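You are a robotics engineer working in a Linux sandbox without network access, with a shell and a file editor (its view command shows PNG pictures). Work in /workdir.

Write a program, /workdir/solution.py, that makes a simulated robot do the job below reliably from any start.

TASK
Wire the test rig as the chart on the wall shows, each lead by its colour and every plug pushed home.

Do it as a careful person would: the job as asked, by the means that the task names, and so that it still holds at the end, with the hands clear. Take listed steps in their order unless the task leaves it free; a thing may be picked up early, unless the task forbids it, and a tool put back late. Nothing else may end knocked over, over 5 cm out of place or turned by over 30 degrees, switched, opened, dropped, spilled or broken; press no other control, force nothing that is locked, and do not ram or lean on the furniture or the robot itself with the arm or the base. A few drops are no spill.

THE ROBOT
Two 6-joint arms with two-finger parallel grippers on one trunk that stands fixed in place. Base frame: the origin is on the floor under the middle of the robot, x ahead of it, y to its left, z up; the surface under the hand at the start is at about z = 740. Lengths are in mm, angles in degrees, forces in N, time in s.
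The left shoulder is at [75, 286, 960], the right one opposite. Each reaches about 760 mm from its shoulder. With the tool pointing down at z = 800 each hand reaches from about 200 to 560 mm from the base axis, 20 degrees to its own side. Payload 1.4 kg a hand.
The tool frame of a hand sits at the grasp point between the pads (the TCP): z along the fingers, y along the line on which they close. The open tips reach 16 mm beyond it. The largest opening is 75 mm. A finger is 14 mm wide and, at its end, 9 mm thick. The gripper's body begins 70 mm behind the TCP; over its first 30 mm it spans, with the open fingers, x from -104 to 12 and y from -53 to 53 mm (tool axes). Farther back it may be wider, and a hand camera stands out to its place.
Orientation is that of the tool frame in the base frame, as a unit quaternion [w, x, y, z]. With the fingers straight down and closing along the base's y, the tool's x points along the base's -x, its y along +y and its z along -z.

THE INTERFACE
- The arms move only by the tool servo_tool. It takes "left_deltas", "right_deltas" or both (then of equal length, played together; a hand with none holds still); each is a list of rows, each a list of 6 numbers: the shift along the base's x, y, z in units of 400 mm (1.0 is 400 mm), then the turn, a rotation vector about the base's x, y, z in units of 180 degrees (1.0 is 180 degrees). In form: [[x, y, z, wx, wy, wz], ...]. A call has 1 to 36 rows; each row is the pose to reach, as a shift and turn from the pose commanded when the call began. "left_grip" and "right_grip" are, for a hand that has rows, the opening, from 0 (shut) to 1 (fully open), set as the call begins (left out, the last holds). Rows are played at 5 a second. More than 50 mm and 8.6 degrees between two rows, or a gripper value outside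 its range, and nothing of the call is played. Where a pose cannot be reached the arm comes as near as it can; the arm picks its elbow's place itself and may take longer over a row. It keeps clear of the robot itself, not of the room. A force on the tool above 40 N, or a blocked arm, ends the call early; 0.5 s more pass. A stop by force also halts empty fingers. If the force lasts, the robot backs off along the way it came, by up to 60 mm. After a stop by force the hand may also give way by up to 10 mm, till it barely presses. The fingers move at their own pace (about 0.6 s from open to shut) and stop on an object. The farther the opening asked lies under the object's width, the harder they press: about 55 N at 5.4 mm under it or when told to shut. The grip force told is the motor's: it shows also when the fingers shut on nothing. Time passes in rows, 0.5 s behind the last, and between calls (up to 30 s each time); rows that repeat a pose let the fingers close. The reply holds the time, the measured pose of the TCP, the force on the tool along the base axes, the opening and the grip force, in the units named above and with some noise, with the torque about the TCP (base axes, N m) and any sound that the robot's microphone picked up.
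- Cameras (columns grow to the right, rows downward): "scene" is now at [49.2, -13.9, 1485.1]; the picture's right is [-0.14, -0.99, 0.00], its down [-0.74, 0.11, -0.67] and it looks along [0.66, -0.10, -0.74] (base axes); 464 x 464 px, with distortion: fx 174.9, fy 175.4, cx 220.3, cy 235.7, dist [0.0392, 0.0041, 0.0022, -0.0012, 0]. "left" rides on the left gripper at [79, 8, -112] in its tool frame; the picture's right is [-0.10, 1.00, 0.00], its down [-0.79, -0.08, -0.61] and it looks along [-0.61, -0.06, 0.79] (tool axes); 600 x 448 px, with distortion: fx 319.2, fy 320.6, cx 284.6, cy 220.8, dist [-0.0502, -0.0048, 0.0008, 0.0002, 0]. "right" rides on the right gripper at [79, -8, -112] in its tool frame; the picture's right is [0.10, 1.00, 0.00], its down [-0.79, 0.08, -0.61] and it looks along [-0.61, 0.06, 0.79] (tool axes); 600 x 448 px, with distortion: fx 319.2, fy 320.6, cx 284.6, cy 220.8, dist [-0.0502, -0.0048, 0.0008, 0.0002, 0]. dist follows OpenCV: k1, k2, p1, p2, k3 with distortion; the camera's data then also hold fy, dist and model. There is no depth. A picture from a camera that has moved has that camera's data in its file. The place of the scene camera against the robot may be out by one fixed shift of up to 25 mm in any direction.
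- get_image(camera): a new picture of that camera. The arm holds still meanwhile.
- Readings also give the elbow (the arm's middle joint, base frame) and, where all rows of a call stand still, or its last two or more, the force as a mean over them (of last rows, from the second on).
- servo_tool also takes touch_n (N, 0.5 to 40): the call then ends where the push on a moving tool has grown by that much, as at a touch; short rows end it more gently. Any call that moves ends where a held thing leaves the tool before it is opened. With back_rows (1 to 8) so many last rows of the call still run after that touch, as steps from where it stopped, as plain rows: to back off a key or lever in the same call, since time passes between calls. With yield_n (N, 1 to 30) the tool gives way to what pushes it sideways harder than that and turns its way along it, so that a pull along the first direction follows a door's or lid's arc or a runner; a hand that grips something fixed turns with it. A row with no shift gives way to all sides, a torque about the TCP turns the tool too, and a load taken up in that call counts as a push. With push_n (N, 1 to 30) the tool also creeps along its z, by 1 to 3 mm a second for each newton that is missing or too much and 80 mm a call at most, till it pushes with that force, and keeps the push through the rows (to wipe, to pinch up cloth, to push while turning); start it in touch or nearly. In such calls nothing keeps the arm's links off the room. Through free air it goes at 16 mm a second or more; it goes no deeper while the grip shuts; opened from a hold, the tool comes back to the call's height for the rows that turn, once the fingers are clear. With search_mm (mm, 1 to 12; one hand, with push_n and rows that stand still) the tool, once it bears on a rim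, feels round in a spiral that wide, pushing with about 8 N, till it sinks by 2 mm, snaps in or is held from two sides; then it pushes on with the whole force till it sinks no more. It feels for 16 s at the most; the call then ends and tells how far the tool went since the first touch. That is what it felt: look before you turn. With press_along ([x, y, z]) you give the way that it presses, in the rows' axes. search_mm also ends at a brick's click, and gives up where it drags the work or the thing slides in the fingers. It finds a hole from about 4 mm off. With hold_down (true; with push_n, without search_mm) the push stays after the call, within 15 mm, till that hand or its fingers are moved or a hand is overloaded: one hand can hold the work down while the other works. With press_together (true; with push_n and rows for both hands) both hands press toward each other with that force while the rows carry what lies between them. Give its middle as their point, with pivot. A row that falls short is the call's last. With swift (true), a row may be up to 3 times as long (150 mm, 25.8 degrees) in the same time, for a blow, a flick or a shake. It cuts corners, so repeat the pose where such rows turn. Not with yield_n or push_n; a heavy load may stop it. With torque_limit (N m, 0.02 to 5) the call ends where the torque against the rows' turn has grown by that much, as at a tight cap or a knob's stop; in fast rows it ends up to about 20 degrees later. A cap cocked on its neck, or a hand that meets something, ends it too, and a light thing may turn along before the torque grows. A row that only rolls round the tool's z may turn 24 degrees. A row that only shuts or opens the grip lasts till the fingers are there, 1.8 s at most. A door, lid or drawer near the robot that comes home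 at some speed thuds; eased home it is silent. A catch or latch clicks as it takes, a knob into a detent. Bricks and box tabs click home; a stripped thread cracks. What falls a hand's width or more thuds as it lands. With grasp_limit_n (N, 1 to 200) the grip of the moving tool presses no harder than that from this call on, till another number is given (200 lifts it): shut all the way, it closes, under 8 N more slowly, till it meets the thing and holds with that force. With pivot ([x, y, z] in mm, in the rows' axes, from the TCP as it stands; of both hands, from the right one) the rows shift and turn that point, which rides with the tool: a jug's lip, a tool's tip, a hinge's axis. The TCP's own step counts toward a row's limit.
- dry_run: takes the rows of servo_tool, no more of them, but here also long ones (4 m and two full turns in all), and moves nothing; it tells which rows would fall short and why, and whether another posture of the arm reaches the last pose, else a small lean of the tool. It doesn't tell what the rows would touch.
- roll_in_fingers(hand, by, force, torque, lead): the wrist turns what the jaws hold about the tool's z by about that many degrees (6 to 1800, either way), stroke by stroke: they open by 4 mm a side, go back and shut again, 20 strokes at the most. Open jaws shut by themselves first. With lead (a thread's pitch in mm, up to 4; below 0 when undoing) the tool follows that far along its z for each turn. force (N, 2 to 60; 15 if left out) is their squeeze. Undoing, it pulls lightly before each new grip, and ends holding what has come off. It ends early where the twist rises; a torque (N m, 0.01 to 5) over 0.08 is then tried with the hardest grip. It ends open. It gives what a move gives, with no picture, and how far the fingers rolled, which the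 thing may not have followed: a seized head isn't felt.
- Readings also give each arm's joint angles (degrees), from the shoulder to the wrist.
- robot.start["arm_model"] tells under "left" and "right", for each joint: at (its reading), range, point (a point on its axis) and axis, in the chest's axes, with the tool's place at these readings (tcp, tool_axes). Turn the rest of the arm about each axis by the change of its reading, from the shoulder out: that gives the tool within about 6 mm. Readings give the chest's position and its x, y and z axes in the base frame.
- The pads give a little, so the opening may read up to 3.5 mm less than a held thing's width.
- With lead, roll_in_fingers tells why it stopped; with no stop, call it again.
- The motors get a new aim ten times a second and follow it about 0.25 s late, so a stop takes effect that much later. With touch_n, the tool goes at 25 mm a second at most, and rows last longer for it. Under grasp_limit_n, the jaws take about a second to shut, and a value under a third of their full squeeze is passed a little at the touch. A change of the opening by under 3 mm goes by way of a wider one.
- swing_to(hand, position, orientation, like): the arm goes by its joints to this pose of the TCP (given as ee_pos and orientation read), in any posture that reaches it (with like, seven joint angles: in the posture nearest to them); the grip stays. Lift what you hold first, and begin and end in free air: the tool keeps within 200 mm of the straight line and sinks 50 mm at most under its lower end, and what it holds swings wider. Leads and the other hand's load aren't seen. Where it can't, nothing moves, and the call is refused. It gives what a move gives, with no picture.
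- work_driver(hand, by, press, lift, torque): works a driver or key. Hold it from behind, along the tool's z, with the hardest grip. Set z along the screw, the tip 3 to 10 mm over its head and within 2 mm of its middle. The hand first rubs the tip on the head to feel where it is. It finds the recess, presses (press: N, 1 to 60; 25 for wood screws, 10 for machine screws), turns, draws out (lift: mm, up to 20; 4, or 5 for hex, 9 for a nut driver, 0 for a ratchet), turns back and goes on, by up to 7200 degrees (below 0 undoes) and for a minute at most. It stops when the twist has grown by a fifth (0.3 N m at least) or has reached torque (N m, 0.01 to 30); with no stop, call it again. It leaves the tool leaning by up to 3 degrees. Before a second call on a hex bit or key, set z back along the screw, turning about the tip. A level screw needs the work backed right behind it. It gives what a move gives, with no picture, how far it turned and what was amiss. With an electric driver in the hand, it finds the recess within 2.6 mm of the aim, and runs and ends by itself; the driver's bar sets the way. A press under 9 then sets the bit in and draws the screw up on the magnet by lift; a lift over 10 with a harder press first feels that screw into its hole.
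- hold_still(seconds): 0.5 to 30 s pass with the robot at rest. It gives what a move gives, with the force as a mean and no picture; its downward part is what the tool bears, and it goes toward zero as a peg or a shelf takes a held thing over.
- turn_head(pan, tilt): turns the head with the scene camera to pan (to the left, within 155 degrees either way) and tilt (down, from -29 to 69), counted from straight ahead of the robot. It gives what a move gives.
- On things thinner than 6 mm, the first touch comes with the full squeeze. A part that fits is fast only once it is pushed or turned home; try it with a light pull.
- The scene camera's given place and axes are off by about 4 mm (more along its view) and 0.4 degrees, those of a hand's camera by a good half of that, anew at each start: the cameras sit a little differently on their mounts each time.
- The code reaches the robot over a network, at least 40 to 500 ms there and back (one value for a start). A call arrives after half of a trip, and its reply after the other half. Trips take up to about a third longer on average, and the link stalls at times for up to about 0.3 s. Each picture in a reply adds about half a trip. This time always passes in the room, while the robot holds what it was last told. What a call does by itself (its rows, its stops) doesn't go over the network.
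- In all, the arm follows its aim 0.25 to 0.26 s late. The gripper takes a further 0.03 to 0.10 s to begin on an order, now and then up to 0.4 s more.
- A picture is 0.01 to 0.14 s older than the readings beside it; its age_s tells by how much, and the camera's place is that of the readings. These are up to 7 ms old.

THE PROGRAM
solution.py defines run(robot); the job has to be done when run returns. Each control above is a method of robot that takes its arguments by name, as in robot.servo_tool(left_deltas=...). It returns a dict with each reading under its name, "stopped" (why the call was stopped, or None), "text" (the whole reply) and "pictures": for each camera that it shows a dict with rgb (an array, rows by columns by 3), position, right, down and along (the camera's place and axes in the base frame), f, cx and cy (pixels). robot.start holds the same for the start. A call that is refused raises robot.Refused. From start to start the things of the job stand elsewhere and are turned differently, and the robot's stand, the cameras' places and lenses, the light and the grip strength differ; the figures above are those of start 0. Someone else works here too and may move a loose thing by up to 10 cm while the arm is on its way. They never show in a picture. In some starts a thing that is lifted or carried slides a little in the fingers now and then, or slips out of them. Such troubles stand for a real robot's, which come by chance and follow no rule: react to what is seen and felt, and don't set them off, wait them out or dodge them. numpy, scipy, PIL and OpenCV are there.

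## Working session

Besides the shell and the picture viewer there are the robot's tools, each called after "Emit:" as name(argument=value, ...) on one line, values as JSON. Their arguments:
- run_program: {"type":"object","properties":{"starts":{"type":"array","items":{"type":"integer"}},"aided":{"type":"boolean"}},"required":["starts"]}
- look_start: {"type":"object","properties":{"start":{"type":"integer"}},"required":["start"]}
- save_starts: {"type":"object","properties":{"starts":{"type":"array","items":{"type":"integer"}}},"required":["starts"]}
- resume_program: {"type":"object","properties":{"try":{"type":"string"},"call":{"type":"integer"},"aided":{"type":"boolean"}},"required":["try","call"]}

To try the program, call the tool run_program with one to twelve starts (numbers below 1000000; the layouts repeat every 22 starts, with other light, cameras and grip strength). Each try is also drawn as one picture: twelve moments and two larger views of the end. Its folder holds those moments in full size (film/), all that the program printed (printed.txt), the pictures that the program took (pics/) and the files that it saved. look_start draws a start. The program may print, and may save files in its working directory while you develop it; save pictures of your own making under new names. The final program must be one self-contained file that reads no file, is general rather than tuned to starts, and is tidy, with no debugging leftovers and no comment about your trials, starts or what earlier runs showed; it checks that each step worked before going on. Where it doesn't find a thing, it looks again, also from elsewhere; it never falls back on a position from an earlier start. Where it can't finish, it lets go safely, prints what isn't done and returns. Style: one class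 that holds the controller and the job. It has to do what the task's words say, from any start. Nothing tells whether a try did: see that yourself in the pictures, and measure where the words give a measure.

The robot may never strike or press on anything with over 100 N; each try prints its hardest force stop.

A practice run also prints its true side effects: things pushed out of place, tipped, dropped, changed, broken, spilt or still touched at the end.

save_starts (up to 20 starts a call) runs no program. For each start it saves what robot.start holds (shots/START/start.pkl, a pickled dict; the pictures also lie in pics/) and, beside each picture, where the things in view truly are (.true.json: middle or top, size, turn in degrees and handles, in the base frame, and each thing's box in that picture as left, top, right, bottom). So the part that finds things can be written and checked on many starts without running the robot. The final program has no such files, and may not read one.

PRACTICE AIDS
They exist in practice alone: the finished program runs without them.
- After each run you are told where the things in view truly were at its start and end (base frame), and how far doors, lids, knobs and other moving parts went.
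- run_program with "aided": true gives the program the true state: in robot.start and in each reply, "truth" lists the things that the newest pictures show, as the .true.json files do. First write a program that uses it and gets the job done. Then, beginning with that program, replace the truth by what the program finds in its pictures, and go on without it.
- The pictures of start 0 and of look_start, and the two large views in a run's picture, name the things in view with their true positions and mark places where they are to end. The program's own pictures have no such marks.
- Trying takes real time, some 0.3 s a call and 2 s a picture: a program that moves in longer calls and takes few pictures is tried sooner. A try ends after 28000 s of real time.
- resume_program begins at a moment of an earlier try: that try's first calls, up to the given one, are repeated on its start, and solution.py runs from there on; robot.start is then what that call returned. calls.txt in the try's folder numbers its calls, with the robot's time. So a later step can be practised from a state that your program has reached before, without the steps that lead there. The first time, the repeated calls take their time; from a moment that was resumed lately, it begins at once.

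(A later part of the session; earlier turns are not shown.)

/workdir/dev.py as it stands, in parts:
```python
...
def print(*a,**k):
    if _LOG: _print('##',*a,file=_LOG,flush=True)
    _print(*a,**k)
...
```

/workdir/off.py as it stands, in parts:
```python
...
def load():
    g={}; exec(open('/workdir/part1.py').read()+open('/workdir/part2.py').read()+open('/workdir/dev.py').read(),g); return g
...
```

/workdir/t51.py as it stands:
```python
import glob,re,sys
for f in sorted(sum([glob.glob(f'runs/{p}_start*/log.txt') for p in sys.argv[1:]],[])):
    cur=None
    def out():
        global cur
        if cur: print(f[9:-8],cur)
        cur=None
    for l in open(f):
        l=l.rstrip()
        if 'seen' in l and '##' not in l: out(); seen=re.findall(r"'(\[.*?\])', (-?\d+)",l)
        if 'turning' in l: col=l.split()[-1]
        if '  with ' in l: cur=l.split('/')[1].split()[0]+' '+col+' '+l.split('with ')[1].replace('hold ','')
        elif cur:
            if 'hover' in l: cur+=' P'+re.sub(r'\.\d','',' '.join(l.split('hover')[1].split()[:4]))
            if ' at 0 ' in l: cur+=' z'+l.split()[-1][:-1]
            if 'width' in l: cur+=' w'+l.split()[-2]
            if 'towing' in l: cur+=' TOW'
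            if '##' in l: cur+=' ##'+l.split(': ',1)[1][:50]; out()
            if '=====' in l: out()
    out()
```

```bash
cd /workdir && sed -n 330,640p part2.py; cat dev.py main_dev.py; cat off.py
```

```text
    def tip(self, arm, socket):
        """Where the held plug's tip is, counted from the mouth of a socket."""
        place = self.tool(arm) @ arm.held.place
        return carry(place, (HALF_LENGTH + KINDS[socket[2]].tip, 0, 0)) - (0, socket[1], 0)

    def aim(self, arm, socket, depth, aside=(0, 0)):
        """The hand's pose that puts the held plug's tip this deep into a socket."""
        return pose((0, *aside)) @ self.home(socket, KINDS[socket[2]].tip - depth) @ inverse(arm.held.place)

    def push(self, arm, socket, shift, forces):
        """Shift the hand as it is turned now, while it pushes the held plug toward a socket."""
        self.press(arm, pose(shift) @ self.tool(arm), np.array([0, socket[1], 0]), 10.0, forces)
        self.note("  push", max(forces), f1(self.tip(arm, socket)), self.truth(arm.held.colour, socket))  # dev

    def line_up(self, arm, socket, side):
        """Measure the socket and the held plug, and set its tip lightly on the face just above the socket."""
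        self.go(arm, self.aim(arm, socket, -28, (2 * SIDE[arm.hand], -7)), speed=60.0)
        far = self.look(arm)
        if not (self.track_rig(arm, far, socket=socket) or self.track_rig(arm, far, (14, 9, 6, 4, 2, 2))):
            raise Trouble("the rig was lost from view")
        self.note("  rig", round(far.rig.share, 2), round(far.rig.matched), f1(far.start[1:3]), f1(far.rig.change))  # dev
        self.check_grip(arm)
        self.go(arm, self.aim(arm, socket, -5, (side, 3)), speed=50.0)
        near = self.look(arm)
        self.track_rig(arm, near, (3, 2, 2))
        self.note("  rig", round(near.rig.share, 2), round(near.rig.matched), f1(near.rig.change))  # dev
        if not (self.measure_held(arm, near, far) and 32 < lean_of(self.aim(arm, socket, 0)) < 64):
            raise Trouble("the %s plug does not sit right in the fingers" % arm.held.colour)
        if np.any(np.abs(self.tip(arm, socket) - (-5, side, 3)) > (3.0, 3.5, 3.0)):
            self.note("  again", f1(self.tip(arm, socket)))  # dev
            self.go(arm, self.aim(arm, socket, -14, (side, 1)), self.aim(arm, socket, -5, (side, 3)), speed=50.0)
            self.track_rig(arm, self.look(arm), (3, 2, 2))
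        self.note("  before", f1(self.tip(arm, socket)))  # dev
        if np.linalg.norm(self.tip(arm, socket) - (-5, side, 3)) > 12:
            raise Trouble("something holds the %s plug back" % arm.held.colour)
        self.trim(arm, socket, side, 1.0)
        depth, _, height = self.tip(arm, socket)
        self.push(arm, socket, (1 - depth, 0, 4.5 - height), (0.0, 0.0))
        self.trim(arm, socket, side, 0.4)
        self.note("  trimmed", f1(self.tip(arm, socket)), self.truth(arm.held.colour, socket))  # dev

    def trim(self, arm, socket, side, tolerance):
        """Take the tip sideways by the wrist's yaw joint alone, which moves most finely."""
        for _ in range(4):
            miss = side - self.tip(arm, socket)[1]
            if abs(miss) < tolerance:
                return
            turn = miss / self.levers(arm, np.array([0, socket[1], 0]))[1, WRIST_YAW]
            slack = np.sign(turn) * (arm.leads[int(turn > 0)] - (arm.aim - arm.link))
            aim = arm.aim.copy()
            aim[WRIST_YAW] += turn + np.sign(turn) * max(slack[WRIST_YAW], 0.0)
            self.play(arm, np.linspace(arm.aim, aim, 5)[1:])

    def poke(self, arm, socket):
        """Press the tip on the face and advance. Gives how deep it seems to have gone into the socket.

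        As the soft wrist gives way to the advance, the tip slides down across the socket.
        """
        self.push(arm, socket, (0, 0, 0), (0.0, 3.5))
        touch, _, height = self.tip(arm, socket)
        for advance, level in ((max(11 - touch, 8), -1), (5, -3), (5, -4)):
            self.push(arm, socket, (advance, 0, level - height), (3.5, 3.5))
            depth, _, height = self.tip(arm, socket) - (min(touch, 1.0), 0, 0)
            if self.snapped or depth > CAUGHT or height < -2.0:
                break
        return depth

    def push_home(self, arm, socket, depth):
        """Push a held plug that is this deep in a socket all the way in, and let go of it.

        False, with the plug still in the hand, if it neither snaps nor goes that far.
        """
        length, mouth = KINDS[socket[2]].tip, self.tip(arm, socket) - (depth, 0, 0)
        for force in (17.0, 24.0):
            try:
                self.push(arm, socket, (max(length + 2 - depth, 2.0), 0, 0),
                          (3.5, 7.0, *np.linspace(7.0, force, 4)[1:], force + 0.5, *np.linspace(force, 3.5, 4)))
            except Trouble as trouble:
                print("While pushing:", trouble)
            depth, *aside = self.tip(arm, socket) - mouth
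            missed = depth < 4.0 or np.linalg.norm(aside) > 4.5
            if self.snapped or missed:
                break
        self.push(arm, socket, (0, 0, 0), (3.5, 0.0))
        if not self.snapped and (missed or depth < length - 3.0):
            return False
        self.plugged[socket] = arm.held.colour
        self.let_go(arm)
        self.go(arm, pose((-12, 0, 32)) @ self.tool(arm), speed=80.0)
        return True

    def insert(self, arm, socket):
        """Bring the held plug to its socket and push it home."""
        self.travel(arm, self.aim(arm, socket, -34, (3 * SIDE[arm.hand], -3)))
        for side in (0.0, 0.0, 1.0, -1.0, 2.0, -2.0):
            self.check_grip(arm)
            self.snapped = False
            self.line_up(arm, socket, side)
            depth = self.poke(arm, socket)
            if (self.snapped or depth > CAUGHT) and self.push_home(arm, socket, depth):
                return
        raise Trouble("the %s plug did not go into %s" % (arm.held.colour, socket[0]))

    def gap(self, view, socket):
        """How far the plug in a socket stands out from home. None if no plug is made out."""
        doubt = np.diag(np.array([3.0, 1.0, 1.0, 1.0, 1.5, 1.5]) ** 2)
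        view.soft, fits = self.ratios(view.rgb) * np.float32([1.0, 1.0, 0.6]), []
        for gap in (0, 2, 4, 7, 10):
            place = inverse(view.camera) @ self.home(socket, gap)
            fits.append(self.fit(view, place, lambda p: self.plug_edges(view, socket[2], p), place,
                                 doubt, (6, 5, 4, 3), 0.7))
        best = max(fits, key=lambda fit: fit.share)
        place = view.camera @ best.place
        cover = self.cover(view, self.plugged[socket], socket[2], place)
        self.note("  gap", socket[0], [(round(float(-HALF_LENGTH - (view.camera @ f.place)[0, 3]), 1), round(float(f.share), 2)) for f in fits], "cover", round(cover, 2), "rig", round(view.rig.share, 2), self.truth(self.plugged[socket], socket))  # dev
        self.last_gap = best.share, cover, place  # dev
        return -HALF_LENGTH - place[0, 3] if best.share > 0.4 and cover > 0.25 else None

    def side_views(self, socket):
        """Arms and poses for looking along the rig's face at a socket, best first."""
        for yaw, arm in itertools.product((80, 65, 45, 20), self.arms_for(socket)):
            for lean, side in itertools.product((0, 15, 28), (1, -1)):
                goal = tool_pose((-48, socket[1] + 12 * side, 60), yaw * side, lean)
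                if self.has_room(arm, goal, 6.0):
                    yield arm, goal

    def inspect(self, socket):
        """Look at the plug in a socket, from more than one place if need be. Gives its gap."""
        for arm, goal in itertools.islice(self.side_views(socket), 3):
            try:
                self.travel(arm, goal, opening=0.0)
                view = self.look(arm)
                gap = self.gap(view, socket) if self.track_rig(arm, view, sideways=True) else None
            except Trouble as trouble:
                print("While looking at %s: %s" % (socket[0], trouble))
                continue
            self.note("  inspect", socket[0], f1(difference(goal, tool_pose((0, 0, 0)))[3:], 0), round(view.rig.share, 2), round(view.rig.matched), f1(view.rig.change))  # dev
            if gap is not None:
                return gap
        return None

    def push_again(self, socket, gap):
        """Take hold of a plug that is in its socket but not home, and push."""
        place, hold = self.home(socket, gap), self.hold(48)
        arm = max(self.arms_for(socket), key=lambda arm: self.posture(arm, place @ hold) is not None)
        self.travel(arm, pose((-10, 0, 28)) @ place @ hold, opening=KINDS[socket[2]].width + 13)
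        self.track_rig(arm, self.look(arm))
        self.go(arm, place @ hold, speed=40.0)
        self.shut_on(arm, place, self.plugged[socket], socket[2])
        self.snapped = False
        self.push(arm, socket, (0, 0, 0), (0.0, 3.5))
        if not self.push_home(arm, socket, KINDS[socket[2]].tip - gap):
            self.let_go(arm)
            raise Trouble("the plug does not go in")

    # --------------------------------------------------------------- the job

    def fetch(self, colour, socket):
        """Get the plug for a socket into a hand, ready for plugging in. Gives that arm.

        A plug that lies badly, or has given trouble where it lies, is first laid elsewhere.
        """
        for step in range(4):
            plug = self.find_plug(colour, socket)
            plan = self.plan_insertion(plug.place, socket)
            settled = step > 0 or not (self.failures[socket] % 3 == 2 or self.stuck_mate(plug, colour))
            if plan and settled:
                self.note("taking", colour, plan[0].hand, f1(difference(plan[1], tool_pose((0, 0, 0)))[3:], 0))  # dev
                self.pick_up(*plan, plug, colour, socket[2])
                return plan[0]
            self.turn_plug(plug, colour, socket)
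        raise Trouble("the %s plug does not stay turned toward the rig" % colour)

    def connect(self, colour, socket):
        """Get a plug of this colour home in this socket."""
        self.snapped = False
        gap = self.inspect(socket) if socket in self.plugged else None
        if gap is None:
            self.plugged.pop(socket, None)
            self.insert(self.fetch(colour, socket), socket)
            gap = self.inspect(socket)
        allowed = HOME_GAP
        if gap is not None and gap > HOME_GAP:
            self.push_again(socket, gap)
            gap = self.inspect(socket)
            allowed = max(HOME_GAP, (gap or 0.0) + 0.6)
        if not (self.snapped if gap is None else gap < MOST_GAP):
            raise Trouble("the plug is not home")
        self.seated[socket] = allowed

    def recover(self):
        """Lay down what the working hand holds, and take the hand up."""
        arm = self.busy
        try:
            if arm and arm.held and arm.opening > 6:
                place = self.tool(arm) @ arm.held.place
                if place[0, 3] > -50:
                    self.go(arm, pose((-25, 0, 0)) @ self.tool(arm), speed=40.0)
                self.lay_down(arm, pose((min(place[0, 3], -90), place[1, 3], REST_Z), (0, 0, heading(place))))
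        except Trouble as trouble:
            print("While laying a plug down:", trouble)
        try:
            if arm:
                self.let_go(arm)
                self.go(arm, *self.raised(arm, self.tool(arm)) or [self.tool(arm)], speed=100.0)
        except Trouble as trouble:
            print("While taking the hand up:", trouble)

    def get_arm_ready(self, arm):
        """Measure a hand's camera against its fingers, and then the arm against the rig."""
        side = SIDE[arm.hand]
        for x, y, z, lean in ((-200, 170, 150, 0), (-180, 260, 120, 10), (-150, 100, 120, 10)):
            self.travel(arm, tool_pose((x, y * side, z), 0, lean), opening=FULL_OPENING)
            if self.calibrate_mount(arm, self.look(arm)):
                break
        for x, y, z, lean in ((-150, 40, 150, 40), (-120, 20, 110, 40), (-170, 70, 170, 45), (-110, 0, 90, 35)):
            self.travel(arm, tool_pose((x, y * side, z), 0, lean), opening=0.0)
            if self.find_rig_from_hand(arm, self.look(arm)):
                arm.ready = True
                return
        raise Trouble("the %s hand's camera did not find the hub" % arm.hand)

    def get_ready(self):
        self.state[:4] = (-530, 80, -778, 0)
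        for arm in self.arms.values():
            self.park(arm)
        self.find_rig_from_head()
        for arm in (self.arms["right"], self.arms["left"]):
            self.get_arm_ready(arm)
            self.study_chart(arm)
            self.survey(arm)
        if not self.leads:
            raise Trouble("the chart could not be read")
        self.note("base", f1(self.state[:4]), {c: [(f1(p.place[:2, 3], 0), round(heading(p.place)), round(p.score, 2)) for p in l] for c, l in self.loose.items()})  # dev

    def unfinished(self):
        return [(colour, socket) for colour, sockets in self.leads.items()
                for socket in sockets if socket not in self.seated]

    def rank(self, colour, socket):
        """Sorts the plugs into the order of the work.

        What has failed twice waits. The rest goes side by side and lead by lead,
        from the rig outward, and so that no lead comes to hang over loose plugs.
        """
        device, port = self.leads[colour]
        low, high = sorted((device[1], port[1]))
        below = sum(plug.place[0, 3] > -150 and low - 25 < plug.place[1, 3] < high + 25
                    for other, plugs in self.loose.items() if other != colour for plug in plugs)
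        own = self.loose.get(colour, [])
        plug = self.meant_for(own, colour, socket)
        return (self.failures[socket] // 2, -np.sign(device[1]), not {device, port} & set(self.seated), below,
                -np.mean([plug.place[0, 3] for plug in own] or [-400]),
                self.cramped(plug) if plug else 0.0, socket is port)

    def wire(self):
        """Connect plug after plug. What fails is tried again later."""
        while True:
            due = [job for job in self.unfinished() if self.failures[job[1]] < MOST_TRIES]
            if not due:
                return
            colour, socket = min(due, key=lambda job: self.rank(*job))
            self.mark(colour, socket)  # dev
            try:
                self.connect(colour, socket)
            except Trouble as trouble:
                print("%s plug for %s: %s" % (colour, socket[0], trouble))
                self.failures[socket] += 1
                self.recover()

    def check_all(self):
        """Look at all plugs once more, since a later lead may have tugged at an earlier one."""
        wary, self.popped = self.popped, False
        for socket in sorted(self.seated, key=lambda socket: socket[1]):
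            gap = self.inspect(socket)
            if wary if gap is None else gap > self.seated[socket]:
                del self.seated[socket]

    def run(self):
        try:
            self.get_ready()
            self.wire()
            for _ in range(3):
                seated = len(self.seated)
                self.check_all()
                if len(self.seated) == seated:
                    break
                self.wire()
        except (Trouble, self.robot.Refused) as trouble:
            print("Stopped:", trouble)
            self.recover()
        try:
            if self.busy:
                self.park(self.busy)
        except (Trouble, self.robot.Refused) as trouble:
            print("While parking:", trouble)
        for colour, socket in self.unfinished():
            print("Not done: the %s plug is not home in %s" % (colour, socket[0]))
        if not self.leads:
            print("Not done: no lead is wired")
        elif not self.unfinished():
            print("All plugs are home.")


# ---- dev harness
import pickle as _pk, time as _time, traceback as _tb
class Rec:
    def __init__(s,robot): s._r=robot; s.start=robot.start; s.Refused=robot.Refused; s.log=[]; s.n=0; s.pics=0; s.last={}; s.keep('start',{},robot.start)
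    def keep(s,n,k,r):
        r=dict(r); r['pictures']={c:dict(p,rgb=cv2.imencode('.png',np.ascontiguousarray(p['rgb']))[1].tobytes()) for c,p in r.get('pictures',{}).items()}
        s.log.append((n,k,r))
    def __getattr__(s,n):
        f=getattr(s._r,n)
        def g(**k):
            r=f(**k); s.n+=1; s.pics+=n=='get_image'; s.keep(n,k,r); s.last=r
            if n=='servo_tool' and 'short' in r['text']: _print('   !!',[l for l in r['text'].split('\n') if 'short' in l],file=_LOG)
            return r
        return g
    def save(s): _pk.dump(s.log,open('rec.pkl','wb'))
def f1(v,n=1): return '['+' '.join(f'{x:.{n}f}' for x in np.ravel(v))+']'
_LOG=None; _print=print
def _note(self,*a): _print(f'{getattr(self.robot,"n",0):4d}/{getattr(self.robot,"pics",0)-1:3d}',*a,file=_LOG,flush=True)
def print(*a,**k):
    if _LOG: _print('##',*a,file=_LOG,flush=True)
    _print(*a,**k)
def _truth(self,colour,socket):
    T=[t for t in getattr(self.robot,'last',{}).get('truth',[]) if t['name']==colour+' plug']
    if not T: return ''
    t=min(T,key=lambda t:np.linalg.norm(carry(self.base(),t['centre'])-(-13,socket[1],0)))
    return 'T'+f1(t['centre'],0)+f" {t['yaw']} {t['tilt']}"
def _snap(self):
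    return _pk.dumps({k:v for k,v in self.__dict__.items() if k not in('robot','reply','rig_edges','hand_points','snaps')})
def _mark(self,colour,socket):
    self.note('=====',colour,socket[0],'clock',self.reply['clock'],'real',round(_time.time()-_T0))
    global _MARKS; _MARKS-=1
    if _MARKS<0: raise Trouble('dev limit')
_look=RigWiring.look
def _look2(self,arm):
    if hasattr(self.robot,'keep'): self.__dict__.setdefault('snaps',[]).append((self.robot.pics,_snap(self)))
    return _look(self,arm)
RigWiring.note=_note; RigWiring.truth=_truth; RigWiring.mark=_mark; RigWiring.look=_look2
_T0=_time.time(); _MARKS=26
def run(robot):
    global _LOG; _LOG=open('log.txt','w')
    globals()['MOST_TRIES']=6
    rec=Rec(robot); w=RigWiring(rec)
    try: w.run()
    except Exception: _tb.print_exc(); print(_tb.format_exc())
    finally: rec.save(); _pk.dump(w.__dict__.get('snaps'),open('snaps.pkl','wb')); print('clock',w.reply['clock'],'calls',rec.n,'pics',rec.pics,'real',round(_time.time()-_T0))
import pickle, numpy as np, cv2, importlib, sys
np.set_printoptions(precision=2,suppress=True,linewidth=170)
class Fake:
    class Refused(Exception): pass
    def __init__(s,start): s.start=start
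def start(n): return pickle.load(open(f'/workdir/shots/{n}/start.pkl','rb'))
def rec(run):
    L=pickle.load(open(f'/workdir/runs/{run}/rec.pkl','rb'))
    for n,k,r in L:
        for p in r.get('pictures',{}).values():
            p['rgb']=cv2.imdecode(np.frombuffer(p['rgb'],np.uint8),1)
    return L
class Replay:
    """answers picture requests from a record, in order"""
    class Refused(Exception): pass
    def __init__(s,run):
        s.L=rec(run); s.start=s.L[0][2]; s.i=0
        s.pics=[i for i,(n,k,r) in enumerate(s.L) if n=='get_image']; s.k=0
    def turn_head(s,**k): pass
    def get_image(s,camera):
        i=s.pics[s.k]; s.k+=1; s.i=i
        assert s.L[i][1]['camera']==camera,(s.L[i][1],camera)
        return s.L[i][2]
    def sync(s,w,k=None):
        if k is not None: s.k=k
        i=s.pics[s.k]; c=s.L[i][1]['camera']
        for j in range(i,-1,-1):
            if 'left_ee_pos' in s.L[j][2]: w.reply=s.L[j][2]; break
        for a in w.arms.values(): w.take_reply(a,w.reply)
        return w.arms.get(c)
def bgr(view,g=0.7): return np.ascontiguousarray((255*(view.rgb/255)**g).astype(np.uint8)[:,:,::-1])
def draw(w,view,pts=None,scale=2,flip=True,col=(0,255,255),im=None):
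    if im is None: im=cv2.resize(bgr(view),None,fx=scale,fy=scale,interpolation=cv2.INTER_CUBIC)
    if pts is None: pts=w.rig_edges[:,:3]
    for u,v in w.pixels(view,pts):
        if abs(u)<2000 and abs(v)<2000: cv2.circle(im,(int((u+.5)*scale*8),int((v+.5)*scale*8)),6,col,-1,cv2.LINE_AA,3)
    return np.ascontiguousarray(im[::-1,::-1]) if flip else im
def load():
    g={}; exec(open('/workdir/part1.py').read()+open('/workdir/part2.py').read()+open('/workdir/dev.py').read(),g); return g
class Moment:
    """the controller as it was just before picture k of a run"""
    def __init__(s,run,g):
        s.L=pickle.load(open(f'/workdir/runs/{run}/rec.pkl','rb')); s.snaps=dict(pickle.load(open(f'/workdir/runs/{run}/snaps.pkl','rb'))); s.g=g
        s.pics=[i for i,(n,k,r) in enumerate(s.L) if n=='get_image']; s.start=s.L[0][2]
    def reply(s,k):
        r=dict(s.L[s.pics[k]][2]); r['pictures']={c:dict(p,rgb=cv2.imdecode(np.frombuffer(p['rgb'],np.uint8),1)) for c,p in r['pictures'].items()}; return r
    def get_image(s,camera): s.last=s.reply(s.k); return s.last
    def at(s,k):
        if not hasattr(s,'w'): s.w=s.g['RigWiring'](Fake(s.start))
        w=s.w; w.__dict__.update(pickle.loads(s.snaps[k])); s.k=k; old(w); w.robot=SimpleNamespace(get_image=s.get_image,last=s.reply(k))
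        a=w.arms[s.L[s.pics[k]][1]['camera']]; return w,a,w.look(a)
from types import SimpleNamespace

def old(w):
    for a in w.arms.values():
        if not hasattr(a,'link'):
            a.link=a.q; st=w.state.copy(); w.state[a.lasting]-=w.offset(a,a.q)-st[a.lasting]-st[a.passing]
```

```bash
cd /workdir && ls shots runs | head -100 | tr '\n' ' '; cat t50.py; python t51.py 027 | cut -c1-220
```

```text
runs: 002_start1 004_start0 005_start0 006_start0 007_start0 008_start0 008_start1 009_start0 010_start0 011_start0 012_start0 013_start0 014_start0 015_start0 016_start0 017_start0 018_start0 019_start0 020_start0 020_start1 020_start4 021_start0 022_start1 022_start4 023_start0 023_start10 023_start2 023_start3 023_start4 023_start8 024_start11 024_start12 024_start13 024_start14 024_start5 024_start6 024_start7 024_start9 025_start0 026_start0 027_start28 027_start29 027_start32 027_start33 027_start34 027_start36 027_start37 027_start38 027_start39 027_start40 027_start41 027_start42  shots: 0 1 10 11 12 13 14 15 16 17 18 19 2 20 21 22 23 3 4 44 45 5 6 7 8 9 from off import *
g=load(); globals().update(g)
import json,glob,time
M=Moment('024_start11',g); w0,_,_=M.at(20); leads=w0.leads
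rigs={1:(507.5,-100),5:(507.5,-150),6:(457.5,-150),10:(457.5,-50),11:(457.5,-50),13:(457.5,-100),14:(457.5,-50),16:(457.5,-100),19:(457.5,-50),20:(457.5,-50)}
for n,(x,y) in rigs.items():
    w=RigWiring(Fake(start(n))); w.leads=leads; w.state[:4]=(-x,-y,-782.5,0); w.note=lambda *a:print('      ',*a)
    for a in w.arms.values(): a.ready=True
    T=json.load(open(glob.glob(f'shots/{n}/pics/*scene*.true.json')[0]))['things']
    print('layout',n)
    for c,socks in leads.items():
        P=[w.base()@pose(t['centre'],(0,0,t['yaw']+90)) for t in T if t['name']==c+' plug']
        if len(P)<2: continue
        for p in P: p[2,3]=REST_Z
        w.loose[c]=[SimpleNamespace(place=p) for p in P]
        for s in socks:
            pl=w.meant_for(w.loose[c],c,s); p=pl.place; t=time.time()
            if p[0,3]+x>245: continue
            plan=w.plan_insertion(p,s)
            if plan: o=f'direct {plan[0].hand} {f1(difference(plan[1],tool_pose((0,0,0)))[3:],0)}'
            else:
                try:
                    arm,hold,place=w.choose_turn(p,w.resting_places(c,s),c,s); q=w.posture(arm,p@hold)
                    o=f'turn {arm.hand} {f1(difference(hold,tool_pose((0,0,0)))[3:],0)} gap {w.stand_gap(w.forward(arm,q)[0]):.0f} -> {f1(place[:2,3],0)} {heading(place):.0f}'
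                    m=w.stuck_mate(pl,c)
                    if m:
                        arm.held=SimpleNamespace(place=w.between_jaws(inverse(hold))); arm.link=arm.q=arm.aim=q; w.travel=lambda *a:None; w.tow(arm,SimpleNamespace(place=m.place)); arm.held=None
                except Trouble as e: o=str(e)
            print('  ',c,s[0],f1(p[:2,3]+(x,y),0),round(heading(p)),o,round(time.time()-t,1))
start28 46 red right [23 31 173] to [-185 150] -60 P[-254 67 -36] -91 z7.4 z7.3 z7.3 ##the fingers did not get around the red plug
start28 55 red right [23 31 173] to [-150 90] -60 P[-254 64 -35] -92 z6.1 z5.5 z5.6 ##the fingers did not get around the red plug
start28 64 red left [20 -15 -3] to [-120 342] 40 P[-253 415 -36] 89 z9.9 z9.2 z8.7 ##the fingers did not get around the red plug
start28 73 red left [20 -15 -3] to [-120 342] 40 P[-255 415 -36] 89 z7.7 z7.8 z8.2 ##the fingers did not get around the red plug
start28 110 green right [-10 -15 1] to [-150 -118] -40 P[-233 -382 -35] -85 z2.7 w15.9 TOW
start28 120 green right [0 -15 0] to [-150 -208] -60 P[-143 -115 -36] -31 z-1.4 w11.5 ##the fingers did not shut on the green plug alone
start28 125 green right [20 -15 -3] to [-120 -70] 40 P[-256 -108 -34] 95 z6.2 z6.4 z5.8 ##the fingers did not get around the green plug
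start28 134 green right [20 -15 -3] to [-120 -70] 40 P[-256 -109 -34] 95 z6.1 z5.9 z5.7 ##the fingers did not get around the green plug
start28 143 red right [23 31 173] to [-185 150] -60 P[-254 66 -35] -91 z7.2 z6.4 z6.1 ##the fingers did not get around the red plug
start28 152 red right [23 31 173] to [-185 150] -60 P[-254 66 -36] -93 z7.3 z7.6 z7.0 ##the fingers did not get around the red plug
start28 161 red left [20 -15 -3] to [-120 342] 40 P[-257 415 -36] 90 z9.1 z8.7 z9.0 ##the fingers did not get around the red plug
start28 170 red left [20 -15 -3] to [-120 342] 40 P[-256 414 -36] 90 z8.9 z8.2 z8.0 ##the fingers did not get around the red plug
start28 179 green right [0 -15 0] to [-150 -208] -60 P[-142 -114 -36] -29 z-1.2 w11.6 ##the fingers did not shut on the green plug alone
start28 184 green right [0 -15 0] to [-150 -208] -60 P[-144 -115 -35] -31 z-1.4 w11.4 ##the fingers did not shut on the green plug alone
start28 189 green right [20 -15 -3] to [-120 -70] 40 P[-256 -108 -34] 95 z5.9 z5.9 z5.7 ##the fingers did not get around the green plug
start28 198 green right [20 -15 -3] to [-120 -70] 40 P[-256 -108 -34] 94 z6.4 z5.9 z5.8 ##the fingers did not get around the green plug
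start28 207 red right [23 31 173] to [-185 150] -60 P[-255 65 -35] -94 z6.5 z6.4 z6.7 ##the fingers did not get around the red plug
start28 216 red right [23 31 173] to [-185 150] -60 P[-255 65 -35] -94 z6.8 z6.9 z6.4 ##the fingers did not get around the red plug
start29 43 red left [0 -15 0] to [-120 342] 40 P[-242 363 -37] 97 z0.7 w11.4
start29 92 purple right [0 15 0] to [-120 -342] -40 P[-184 -243 -36] -123 z-0.1 w11.2
start32 87 green right [0 -15 0] to [-120 -70] 40 P[-211 -56 -35] 80 z0.2 w15.9 TOW
start32 99 green right [-20 -15 3] to [-150 -208] -40 P[-233 -293 -36] -114 z8.0 z7.7 z7.4 ##the fingers did not get around the green plug
start32 108 green right [-20 -15 3] to [-150 -208] -40 P[-233 -292 -35] -115 z6.7 z6.7 z6.8 ##the fingers did not get around the green plug
start32 117 green right [-20 -15 3] to [-150 -208] -40 P[-233 -290 -35] -115 z7.2 z6.6 z6.6 ##the fingers did not get around the green plug
start32 126 green right [-20 -15 3] to [-150 -208] -40 P[-234 -290 -35] -115 z7.1 z6.8 z7.6 ##the fingers did not get around the green plug
start32 135 green right [-20 -15 3] to [-150 -208] -40 P[-234 -289 -36] -116 z6.6 z7.0 z6.5 ##the fingers did not get around the green plug
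start32 144 green right [-20 -15 3] to [-150 -208] -40 P[-234 -289 -36] -116 z6.7 z6.8 z6.5 ##the fingers did not get around the green plug
start33 43 red left [0 -15 0] to [-150 90] -40 P[-214 38 -35] -80 z-0.2 w11.1 TOW
start33 55 red left [-23 -15 177] to [-120 342] 60 P[-270 332 -37] 125 z4.8 z3.8 w11.3
start33 99 green right [0 -15 0] to [-150 -208] -40 P[-220 -401 -35] -82 z-0.1 w15.6 TOW
start33 114 green right [-23 0 178] to [-120 -70] 90 P[-255 -124 -37] 144 z4.4 z5.4 z5.8 ##the fingers did not get around the green plug
start33 123 green right [-23 0 178] to [-120 -70] 90 P[-255 -124 -36] 144 z4.1 ##the arm was stopped: stopped in row 3 (right hand)
start33 129 green right [-23 0 178] to [-120 -70] 90 P[-256 -124 -36] 145 z2.2 w11.5 ##the fingers did not shut on the green plug alone
start33 134 green right [-23 0 178] to [-120 -70] 90 P[-256 -125 -37] 145 z3.6 z6.3 z7.1 ##the fingers did not get around the green plug
start33 143 green right [-23 0 178] to [-120 -70] 90 P[-255 -125 -37] 141 z4.6 z5.5 z5.6 ##the fingers did not get around the green plug
start33 152 green right [-23 0 178] to [-120 -70] 90 P[-256 -125 -37] 141 z2.2 w12.0 ##the fingers did not shut on the green plug alone
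start34 108 white right [3 -30 12] to [-120 -260] -40 P[-55 -364 -35] -69 z14.0 z11.9 z-1.1 w15.4
start36 43 red left [10 -15 -1] to [-120 342] 40 P[-246 403 -37] 86 z4.1 z3.6 w11.4 TOW
start36 116 green right [0 15 0] to [-120 -70] 40 P[-233 -33 -36] 80 z2.7 w15.7
start36 130 purple right [0 -15 0] to [-120 -372] -40 P[-90 -373 -37] -52 z1.1 w11.0
start37 136 green right [-23 0 178] to [-185 -178] -40 P[-186 -248 -36] -167 z2.8 w15.7
start37 148 green left [0 0 0] to [-120 -40] 40 P[-168 -37 -34] -171 z-1.0 w15.6
start37 160 white left [0 -15 0] to [-120 -80] 20 P[-91 -94 -34] -120 ##the plug is out of reach
start37 163 white left [0 -15 0] to [-120 -80] 20 ##the white plug is not where it was seen
start37 166 white left [0 -15 0] to [-120 -80] 20 ##the white plug is not where it was seen
start37 169 white left [0 -15 0] to [-120 -80] 20 ##the white plug is not where it was seen
start38 29 red left [20 -15 -3] to [-90 342] 40 P[-239 362 -37] 86 z8.2 z7.5 z7.4 ##the fingers did not get around the red plug
start38 38 red left [20 -15 -3] to [-90 342] 40 P[-240 361 -36] 85 z6.3 z5.3 z5.2 w10.5 TOW
start38 111 green right [-10 -15 1] to [-120 -148] -40 P[-243 -421 -35] -94 z5.0 z4.6 z4.7 w15.3 ##the arm was stopped: stopped in row 3 (right hand)
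start38 120 green right [0 -15 0] to [-150 -178] -40 P[-110 -158 -35] 3 z-0.7 w15.6
start38 125 green right [0 0 0] to [-150 -208] -40 P[-147 -178 -36] -13 z2.0 w15.7
start38 130 green right [0 0 0] to [-120 -148] -40 P[-152 -207 -37] -24 z1.3 w15.8
start38 135 green right [0 -15 0] to [-150 -178] -40 P[-120 -150 -36] -3 z-0.7 w15.7 ##the green plug does not stay turned toward the rig
start38 140 green right [0 15 0] to [-120 -70] 40 P[-214 0 -36] 21 z2.5 w15.6
start38 145 green right [0 -15 0] to [-120 -40] 40 P[-118 -71 -35] 10 z-0.5 w15.5
start38 157 green right [0 -15 0] to [-120 -148] -40 P[-141 -206 -35] -37 z-0.5 w15.7
start39 29 yellow left [0 0 0] to [-120 260] 40 P[-136 302 -36] 101 z-0.2 w15.8
start40 22 blue right [10 -15 -1] to [-120 110] -40 P[-36 -53 -36] -82 z2.9 w16.2
start40 34 red left [0 0 0] to [-120 342] 40 P[-194 304 -37] 89 z0.3 w10.8
start40 83 white right [0 0 0] to [-120 -290] -40 P[-65 -403 -35] -77 z0.8 w15.5
start40 95 white right [0 -15 0] to [-120 -110] 40 P[-152 -46 -33] 129 z-0.1 w15.7
start41 29 yellow left [0 -15 0] to [-120 260] 40 P[-149 336 -35] 103 z-0.3 w15.4
start41 42 yellow left [20 -15 -3] to [-150 100] -40 P[-35 -39 -35] -65 z7.2 z6.0 z6.0 ##the fingers did not get around the yellow plug
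start41 51 yellow left [10 -30 -3] to [-150 100] -40 P[-34 -38 -35] -64 z1.0 w15.7
start41 105 green right [0 -15 0] to [-120 -70] 40 P[-208 -33 -35] 81 z0.4 w15.7 TOW
start41 117 green right [-20 -15 3] to [-150 -208] -40 P[-237 -286 -35] -115 z7.8 z6.8 z7.3 ##the fingers did not get around the green plug
start41 126 green right [-20 -15 3] to [-150 -208] -40 P[-238 -286 -36] -115 z7.4 z7.5 z7.4 ##the fingers did not get around the green plug
start41 135 yellow left [0 -15 0] to [-150 260] 40 P[-113 268 -35] 34 z1.3 z-0.6 w15.6
start41 155 green right [-20 -15 3] to [-150 -208] -40 P[-240 -284 -36] -117 z7.9 z7.6 z6.4 ##the fingers did not get around the green plug
start41 164 green right [-20 -15 3] to [-150 -208] -40 P[-240 -283 -36] -117 z7.8 z7.9 z7.5 ##the fingers did not get around the green plug
start41 173 green right [-20 -15 3] to [-150 -208] -40 P[-239 -283 -35] -117 z7.1 z6.9 z6.9 ##the fingers did not get around the green plug
start41 182 green right [-20 -15 3] to [-150 -208] -40 P[-240 -284 -35] -117 z7.2 z7.1 z6.9 ##the fingers did not get around the green plug
start42 45 yellow left [20 -15 -3] to [-150 260] 40 P[-256 312 -34] 88 z9.4 z10.3 z10.1 ##the fingers did not get around the yellow plug
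start42 54 yellow left [20 2 -12] to [-150 260] 40 P[-260 312 -35] 89 z9.9 z9.2 z8.6 ##the fingers did not get around the yellow plug
start42 63 yellow left [-20 4 24] to [-150 70] -40 P[-275 -41 -36] -97 z10.3 z9.6 z9.5 ##the fingers did not get around the yellow plug
start42 117 yellow left [25 32 -166] to [-150 260] 40 P[-261 310 -35] 89 z7.5 z7.2 z7.5 ##the fingers did not get around the yellow plug
start42 126 yellow left [25 32 -166] to [-150 260] 40 P[-262 310 -36] 89 z10.5 z8.9 z7.5 ##the fingers did not get around the yellow plug
start42 135 yellow left [-20 4 24] to [-120 40] -40 P[-272 -42 -35] -95 z11.4 z10.8 ##the arm was stopped: out of reach
start42 142 yellow left [25 32 -166] to [-150 260] 40 P[-263 307 -35] 91 z9.9 z7.7 z7.0 ##the fingers did not get around the yellow plug
```

```bash
cd /workdir && cat > t52.py <<'E'
import json,glob
for n in range(22):
    T={}
    for f in glob.glob(f'shots/{n}/pics/*.true.json'):
        for t in json.load(open(f))['things']:
            T[(t['name'],tuple(t['centre']) if 'centre' in t else None)]=t
    P=[t for t in T.values() if t['name'].endswith('plug')]
    o=[]
    for c in 'red blue yellow green white purple'.split():
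        o.append(c[0]+':'+' '.join(f"{t['centre'][0]:.0f},{t['centre'][1]:.0f},{(t['yaw']+90+180)%360-180:.0f}" for t in sorted(P,key=lambda t:-t['centre'][1]) if t['name']==c+' plug'))
    print(n,' | '.join(o))
E
python t52.py; python -c "
import json,glob
print(json.dumps(json.load(open(glob.glob('shots/6/pics/*scene*.true.json')[0])))[:1500])"
```

```text
0 r:334,302,92 350,-47,-88 | b:479,286,90 478,-67,-90 | y:369,306,95 397,-46,-85 | g:295,-98,96 330,-450,-84 | w:411,-161,84 377,-509,-96 | p:
1 r:233,380,90 233,30,-90 | b:452,370,82 401,21,-98 | y:316,377,96 355,26,-84 | g:298,-31,88 288,-384,-92 | w:364,-69,86 340,-417,-94 | p:
2 r:268,297,87 249,-52,-93 | b:405,302,96 450,-47,-83 | y:447,284,78 362,-58,-104 | g:251,-125,95 284,-477,-85 | w:369,-142,88 354,-491,-92 | p:
3 r:299,159,91 303,-191,-89 | b:375,254,101 442,-92,-79 | y:469,182,85 441,-169,-95 | g:257,-204,90 260,-557,-90 | w:338,-129,90 340,-478,-90 | p:
4 r:267,241,99 323,-104,-81 | b:425,269,86 403,-83,-94 | y:354,260,91 360,-93,-89 | g:248,-166,99 306,-514,-81 | w:343,-169,93 361,-517,-87 | p:
5 r:260,268,87 242,-81,-93 | b:447,241,84 409,-110,-96 | y:363,258,85 331,-94,-95 | g:246,-164,88 235,-517,-92 | w:331,-162,92 340,-511,-88 | p:
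6 r:210,263,89 204,-87,-91 | b:325,258,95 355,-93,-85 | y:269,241,94 295,-111,-86 | g:196,-181,95 226,-533,-85 | w:311,-228,88 296,-576,-92 | p:
7 r:266,312,96 304,-36,-84 | b:409,320,96 447,-31,-84 | y:354,364,88 340,12,-92 | g:291,-101,89 285,-454,-91 | w:449,-124,73 346,-458,-107 | p:
8 r:239,161,100 300,-183,-80 | b:401,262,91 448,-90,-87 | y:461,245,74 355,-87,-96 | g:252,-214,98 300,-564,-82 | w:438,-183,96 473,-530,-84 | p:
9 r:329,278,127 403,-43,-96 | b:484,357,83 441,7,-97 | y:383,347,87 367,-2,-92 | g:341,-108,87 321,-460,-93 | w:515,-108,87 495,-456,-93 | p:
10 r:248,359,91 251,9,-89 | b:364,233,99 418,-116,-81 | y:281,350,94 304,-2,-86 | g:245,-104,81 189,-453,-99 | w:347,-14,102 417,-356,-78 | p:
11 r:243,-12,-81 | b:394,298,91 401,-55,-89 | y:277,333,90 277,-20,-90 | g:188,-99,98 237,-448,-82 | w:265,-89,93 284,-437,-87 | p:313,-97,102
12 r:326,299,85 298,-50,-95 | b:422,325,88 411,-28,-92 | y:364,331,90 364,-22,-90 | g:346,-115,89 339,-468,-91 | w:394,-99,109 506,-429,-71 | p:
13 r:224,214,88 210,-136,-92 | b:391,293,91 396,-59,-89 | y:275,283,94 299,-69,-86 | g:256,-159,82 | w:313,-163,80 253,-507,-100 | p:366,-156,92
14 r:211,349,86 186,1,-94 | b:387,339,85 354,-12,-93 | y:312,285,106 408,-55,-74 | g:228,-93,94 252,-446,-86 | w:303,-57,91 308,-406,-89 | p:
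15 r:292,322,81 238,-23,-99 | b:409,256,99 463,-93,-81 | y:355,373,87 337,21,-93 | g:394,-21,69 268,-351,-111 | w:366,-96,83 324,-442,-97 | p:
16 r:219,259,86 194,-90,-94 | b:410,300,86 387,-52,-94 | y:313,316,83 267,-34,-97 | g:243,-167,86 | w:317,-69,106 415,-403,-73 | p:382,-144,91
17 r:364,310,92 374,-40,-88 | b:443,316,96 481,-35,-84 | y:421,205,105 514,-135,-75 | g:293,-129,95 325,-481,-85 | w:370,-106,97 412,-452,-83 | p:
18 r:314,154,88 304,-195,-92 | b:453,138,93 472,-215,-87 | y:333,239,93 350,-114,-87 | g:244,-150,98 295,-499,-82 | w:355,-215,101 442,-552,-76 | p:
19 r:244,363,84 210,15,-96 | b:356,368,94 381,16,-86 | y:310,287,105 399,-55,-75 | g:248,-84,81 189,-432,-99 | w:327,-5,83 281,-351,-97 | p:
20 r:252,368,86 230,19,-94 | b:345,329,83 302,-22,-97 | y:204,262,87 184,-90,-93 | g:254,-70,85 226,-422,-95 | w:345,-13,86 321,-361,-94 | p:
21 r:350,335,88 338,-15,-92 | b:494,308,91 501,-45,-89 | y:413,361,83 373,10,-97 | g:344,-116,86 319,-468,-94 | w:389,-88,94 412,-437,-86 | p:
{"time_s": 0.0, "things": [{"name": "red lead", "centre": [207.0, 88.0, 743.0], "corners": [[204.0, -66.0, 746.0], [204.0, -66.0, 746.0], [209.0, 242.0, 746.0], [209.0, 242.0, 746.0]], "top_z": 746.0, "box": [138, 278, 219, 303]}, {"name": "red plug", "centre": [210.0, 263.0, 746.0], "size": [13.0, 13.0, 46.0], "yaw": -1.0, "tilt": 90, "foot_top_z": [740.0, 753.0], "box": [125, 300, 138, 306]}, {"name": "red plug", "centre": [204.0, -87.0, 746.0], "size": [13.0, 13.0, 46.0], "yaw": 179.0, "tilt": 90, "foot_top_z": [740.0, 753.0], "box": [219, 275, 230, 280]}, {"name": "yellow lead", "centre": [282.0, 66.0, 743.0], "corners": [[270.0, 219.0, 746.0], [294.0, -88.0, 746.0], [294.0, -88.0, 746.0], [270.0, 219.0, 746.0]], "top_z": 746.0, "box": [143, 256, 218, 284]}, {"name": "yellow plug",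 "centre": [269.0, 241.0, 746.0], "size": [17.0, 13.0, 49.0], "yaw": 4.0, "tilt": 90, "foot_top_z": [740.0, 753.0], "box": [129, 282, 144, 289]}, {"name": "yellow plug", "centre": [295.0, -111.0, 746.0], "size": [17.0, 13.0, 49.0], "yaw": -176.0, "tilt": 90, "foot_top_z": [740.0, 753.0], "box": [218, 252, 229, 258]}, {"name": "blue lead", "centre": [340.0, 83.0, 743.0], "corners": [[327.0, 236.0, 746.0], [353.0, -71.0, 746.0], [353.0, -71.0, 746.0], [327.0, 236.0, 746.0]], "top_z": 746.0, "box": [138, 245, 210, 271]}, {"name": "blue plug", "centre": [325.0, 258.0, 746.0], "size": [17.0, 13.0, 49.0], "yaw": 5.0, "tilt": 90, "foot_top_z": [740.0, 753.0], "box": [125, 270, 138, 276]}, {"name": "blu
```

View /workdir/runs/027_start42/film.png

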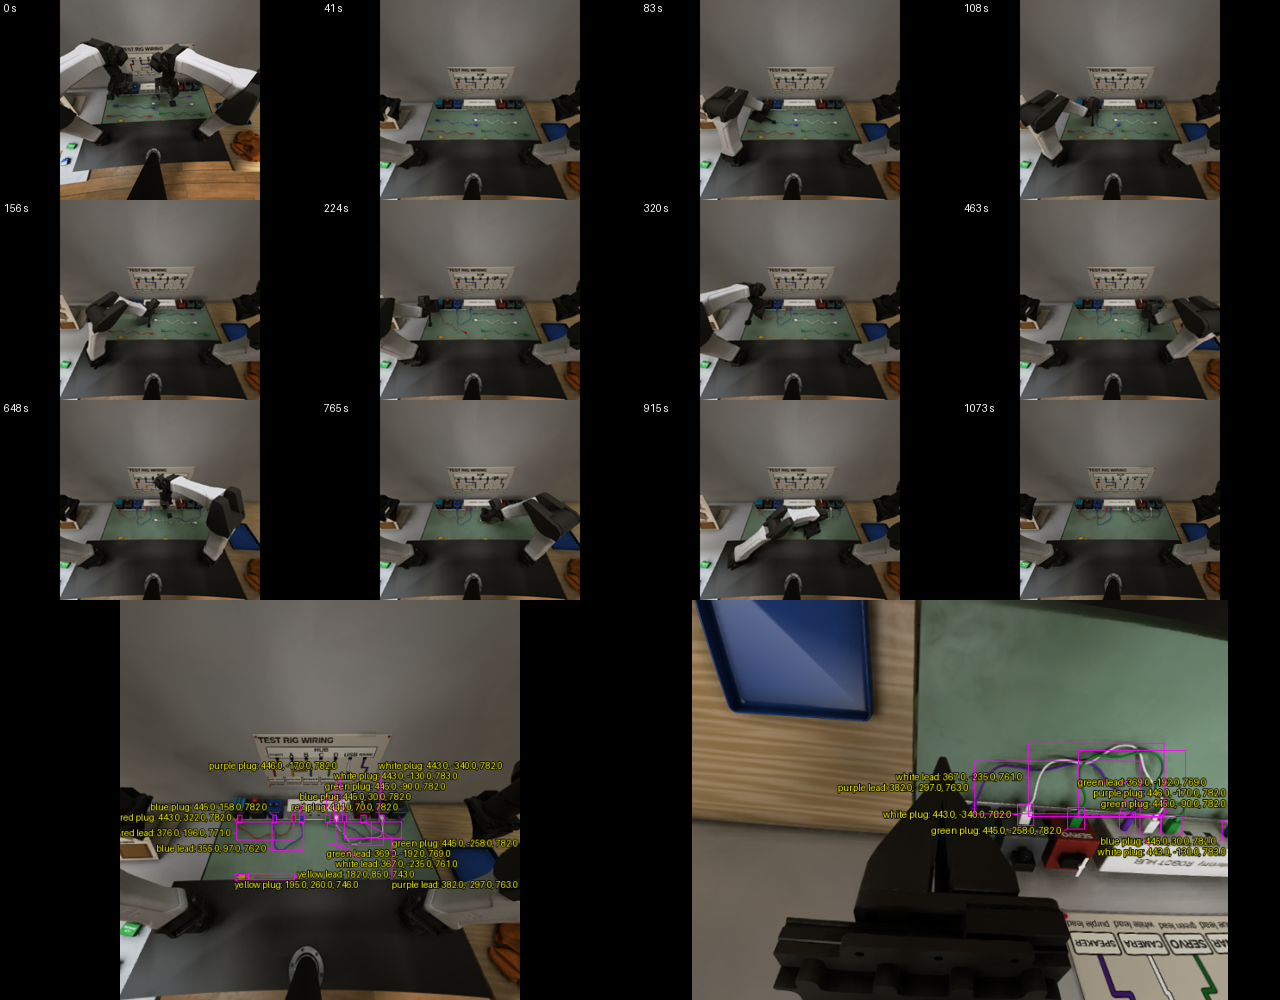

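```bash
cd /workdir && cat t47.py; cat job6.py; ls -la runs/026_start0 runs/027_start42; python - <<'E'
import pickle
D=pickle.load(open('/workdir/runs/026_start0/dry.pkl','rb'))
print(type(D),len(D)); print(D[0]); print(D[5])
E
```

```text
from off import *
globals().update(load())
d=pickle.load(open('runs/026_start0/dry.pkl','rb'))
B=[r for r in d if r[4] and 'body' in r[4][1] and abs(r[3][0])<330]
P=np.array([r[1] for r in B]); X=np.array([r[4][2] for r in B])
def solid(rings,n=4):
    R=[np.array([(x,y,z) for x in np.linspace(lo,hi,5) for y in (-h,0,h)]) for z,lo,hi,h in rings]
    return np.vstack([np.linspace(a,b,n).reshape(-1,3) for a,b in zip(R,R[1:])])
def need(shape):
    pts=np.vstack([solid(s) for s in shape])
    W=np.einsum('nij,kj->nki',P[:,:3,:3],pts)+P[:,None,:3,3]
    n=165.5-W[...,0]-np.maximum(abs(W[...,2]-824)-36,0)*3
    return n.max(1),n.argmax(1)
sh=[[(15,-6,6,18),(-12,-30,7,27),(-32,-51,7,35),(-50,-94,8,40),(-70,-100,10,37)],[(-65,-70,-16,52),(-115,-70,-16,52)],[(-106,60,88,15),(-126,-20,102,15)],[(-100,-35,15,30),(-190,-35,15,30)]]
n,a=need(sh); k=np.array([abs(r[3][2])>55 for r in B])
print(np.percentile((X-n)[k],[0,1,5,25,50,75,95,99,100]),np.percentile((X-n)[~k],[0,1,5,25,50,75,95,99,100]))
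for i in np.argsort(-(X-n))[:14]: print(B[i][0],f1(B[i][3],0),X[i],round(n[i]),a[i])
k=(X<200)&k; print(k.sum(),np.percentile((X-n)[k],[0,1,5,25,50,75,95,99,100]))
def run(robot):
    global _LOG; _LOG=open('log.txt','w')
    import re
    w=RigWiring(robot); w.state[:4]=(-700,80,-778,0); rng=np.random.default_rng(1); D=[]
    for a in w.arms.values(): w.park(a)
    for hand,arm in w.arms.items():
        s=SIDE[hand]; w.go(arm,w.base()@tool_pose((330,200*s,920)),opening=30)
        while sum(d[0]==hand for d in D)<450:
            y=s*rng.uniform(-160,600); z=rng.choice([756,760,765,775,790,810,840]); yaw=rng.uniform(-125,125); lean=rng.uniform(-20,50); roll=rng.uniform(-25,25)*(rng.random()<.7)
            P=lambda x:pose((x,y,z),(0,0,yaw))@pose(turn=(roll,0,0))@tool_pose((0,0,0),0,lean)
            q=w.posture(arm,w.base()@P(330)); q2=w.posture(arm,w.base()@P(230))
            if q is None or q2 is None: continue
            path=[w.forward(arm,x)[0] for x in w.path(arm,arm.q,q,400.)][-30:]+[P(330),P(100)]
            t=robot.dry_run(**{hand+'_deltas':[(difference(p,arm.command)/np.repeat([400.,180.],3)).tolist() for p in path]})['text']
            m=re.search(r'\(row (\d+): ([^;]*); short by ([\d.]+) mm and ([\d.]+)',t)
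            D.append((hand,P(0),q,(y,z,yaw,lean,roll),m and (int(m[1])-len(path),m[2],100+float(m[3]),float(m[4])),t))
        w.park(arm)
    _pk.dump(D,open('dry.pkl','wb'))
    print(Counter((d[4][0]==0,d[4][1]) if d[4] else None for d in D))
runs/026_start0:
total 1400
drwxr-xr-x  2 agent agent   4096 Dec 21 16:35 .
drwxr-xr-x 54 agent agent   4096 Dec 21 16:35 ..
-rw-r--r--  1 agent agent  17333 Jan  1  1970 calls.txt
-rw-r--r--  1 agent agent 458925 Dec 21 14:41 dry.pkl
-rw-r--r--  1 agent agent 845538 Jan  1  1970 film.png
-rw-r--r--  1 agent agent    133 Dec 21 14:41 log.txt
-rw-r--r--  1 agent agent    130 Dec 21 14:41 printed.txt
-rw-r--r--  1 agent agent  84202 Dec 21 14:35 solution.py

runs/027_start42:
total 3388
drwxr-xr-x  2 agent agent    4096 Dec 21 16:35 .
drwxr-xr-x 54 agent agent    4096 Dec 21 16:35 ..
-rw-r--r--  1 agent agent   11578 Jan  1  1970 calls.txt
-rw-r--r--  1 agent agent  950759 Jan  1  1970 film.png
-rw-r--r--  1 agent agent   22531 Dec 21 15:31 log.txt
-rw-r--r--  1 agent agent    1382 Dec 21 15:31 printed.txt
-rw-r--r--  1 agent agent 2372800 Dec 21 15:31 snaps.pkl
-rw-r--r--  1 agent agent   86624 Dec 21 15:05 solution.py
<class 'list'> 900
('left', array([[-1.30886867e-01,  9.86385642e-01, -9.95589976e-02,
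         0.00000000e+00],
       [ 6.87288280e-01,  1.79046034e-02, -7.26164062e-01,
         2.28984435e+02],
       [-7.14495240e-01, -1.63471071e-01, -6.80274769e-01,
         8.10000000e+02],
       [ 0.00000000e+00,  0.00000000e+00,  0.00000000e+00,
         1.00000000e+00]]), array([ -3.78017553,  23.53588973, 123.73644153,  44.74765632,
        43.87962113, -93.91213961]), (228.98443477219513, np.int64(810), -88.96009682009156, 46.40546129960707, -9.408427399475727), (0, "the arm would meet the robot's body", 200.0, 0.0), "left hand would fall short: row 10 (row 10: the arm would meet the robot's body; short by 100.0 mm and 0.0 degrees; no clear posture reaches the last pose from here)")
('left', array([[-8.40447045e-01, -4.74938483e-02,  5.39808391e-01,
         0.00000000e+00],
       [-3.99611594e-02,  9.98871530e-01,  2.56665417e-02,
         4.78309956e+02],
       [-5.40418236e-01,  0.00000000e+00, -8.41396535e-01,
         7.90000000e+02],
       [ 0.00000000e+00,  0.00000000e+00,  0.00000000e+00,
         1.00000000e+00]]), array([-38.9250968 ,  14.31160463, 140.15297876,  -2.28269346,
        71.33762145, -31.64846055]), (478.3099559838706, np.int64(790), 2.72222111663325, 32.71211453915245, -0.0), (0, "the arm would meet the robot's body", 188.0, 0.0), "left hand would fall short: row 8 (row 8: the arm would meet the robot's body; short by 88.0 mm and 0.0 degrees; no clear posture reaches the last pose from here; it does with the tool turned by [-13.0, -1.0, -8.0] degrees about the base axes)")
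```

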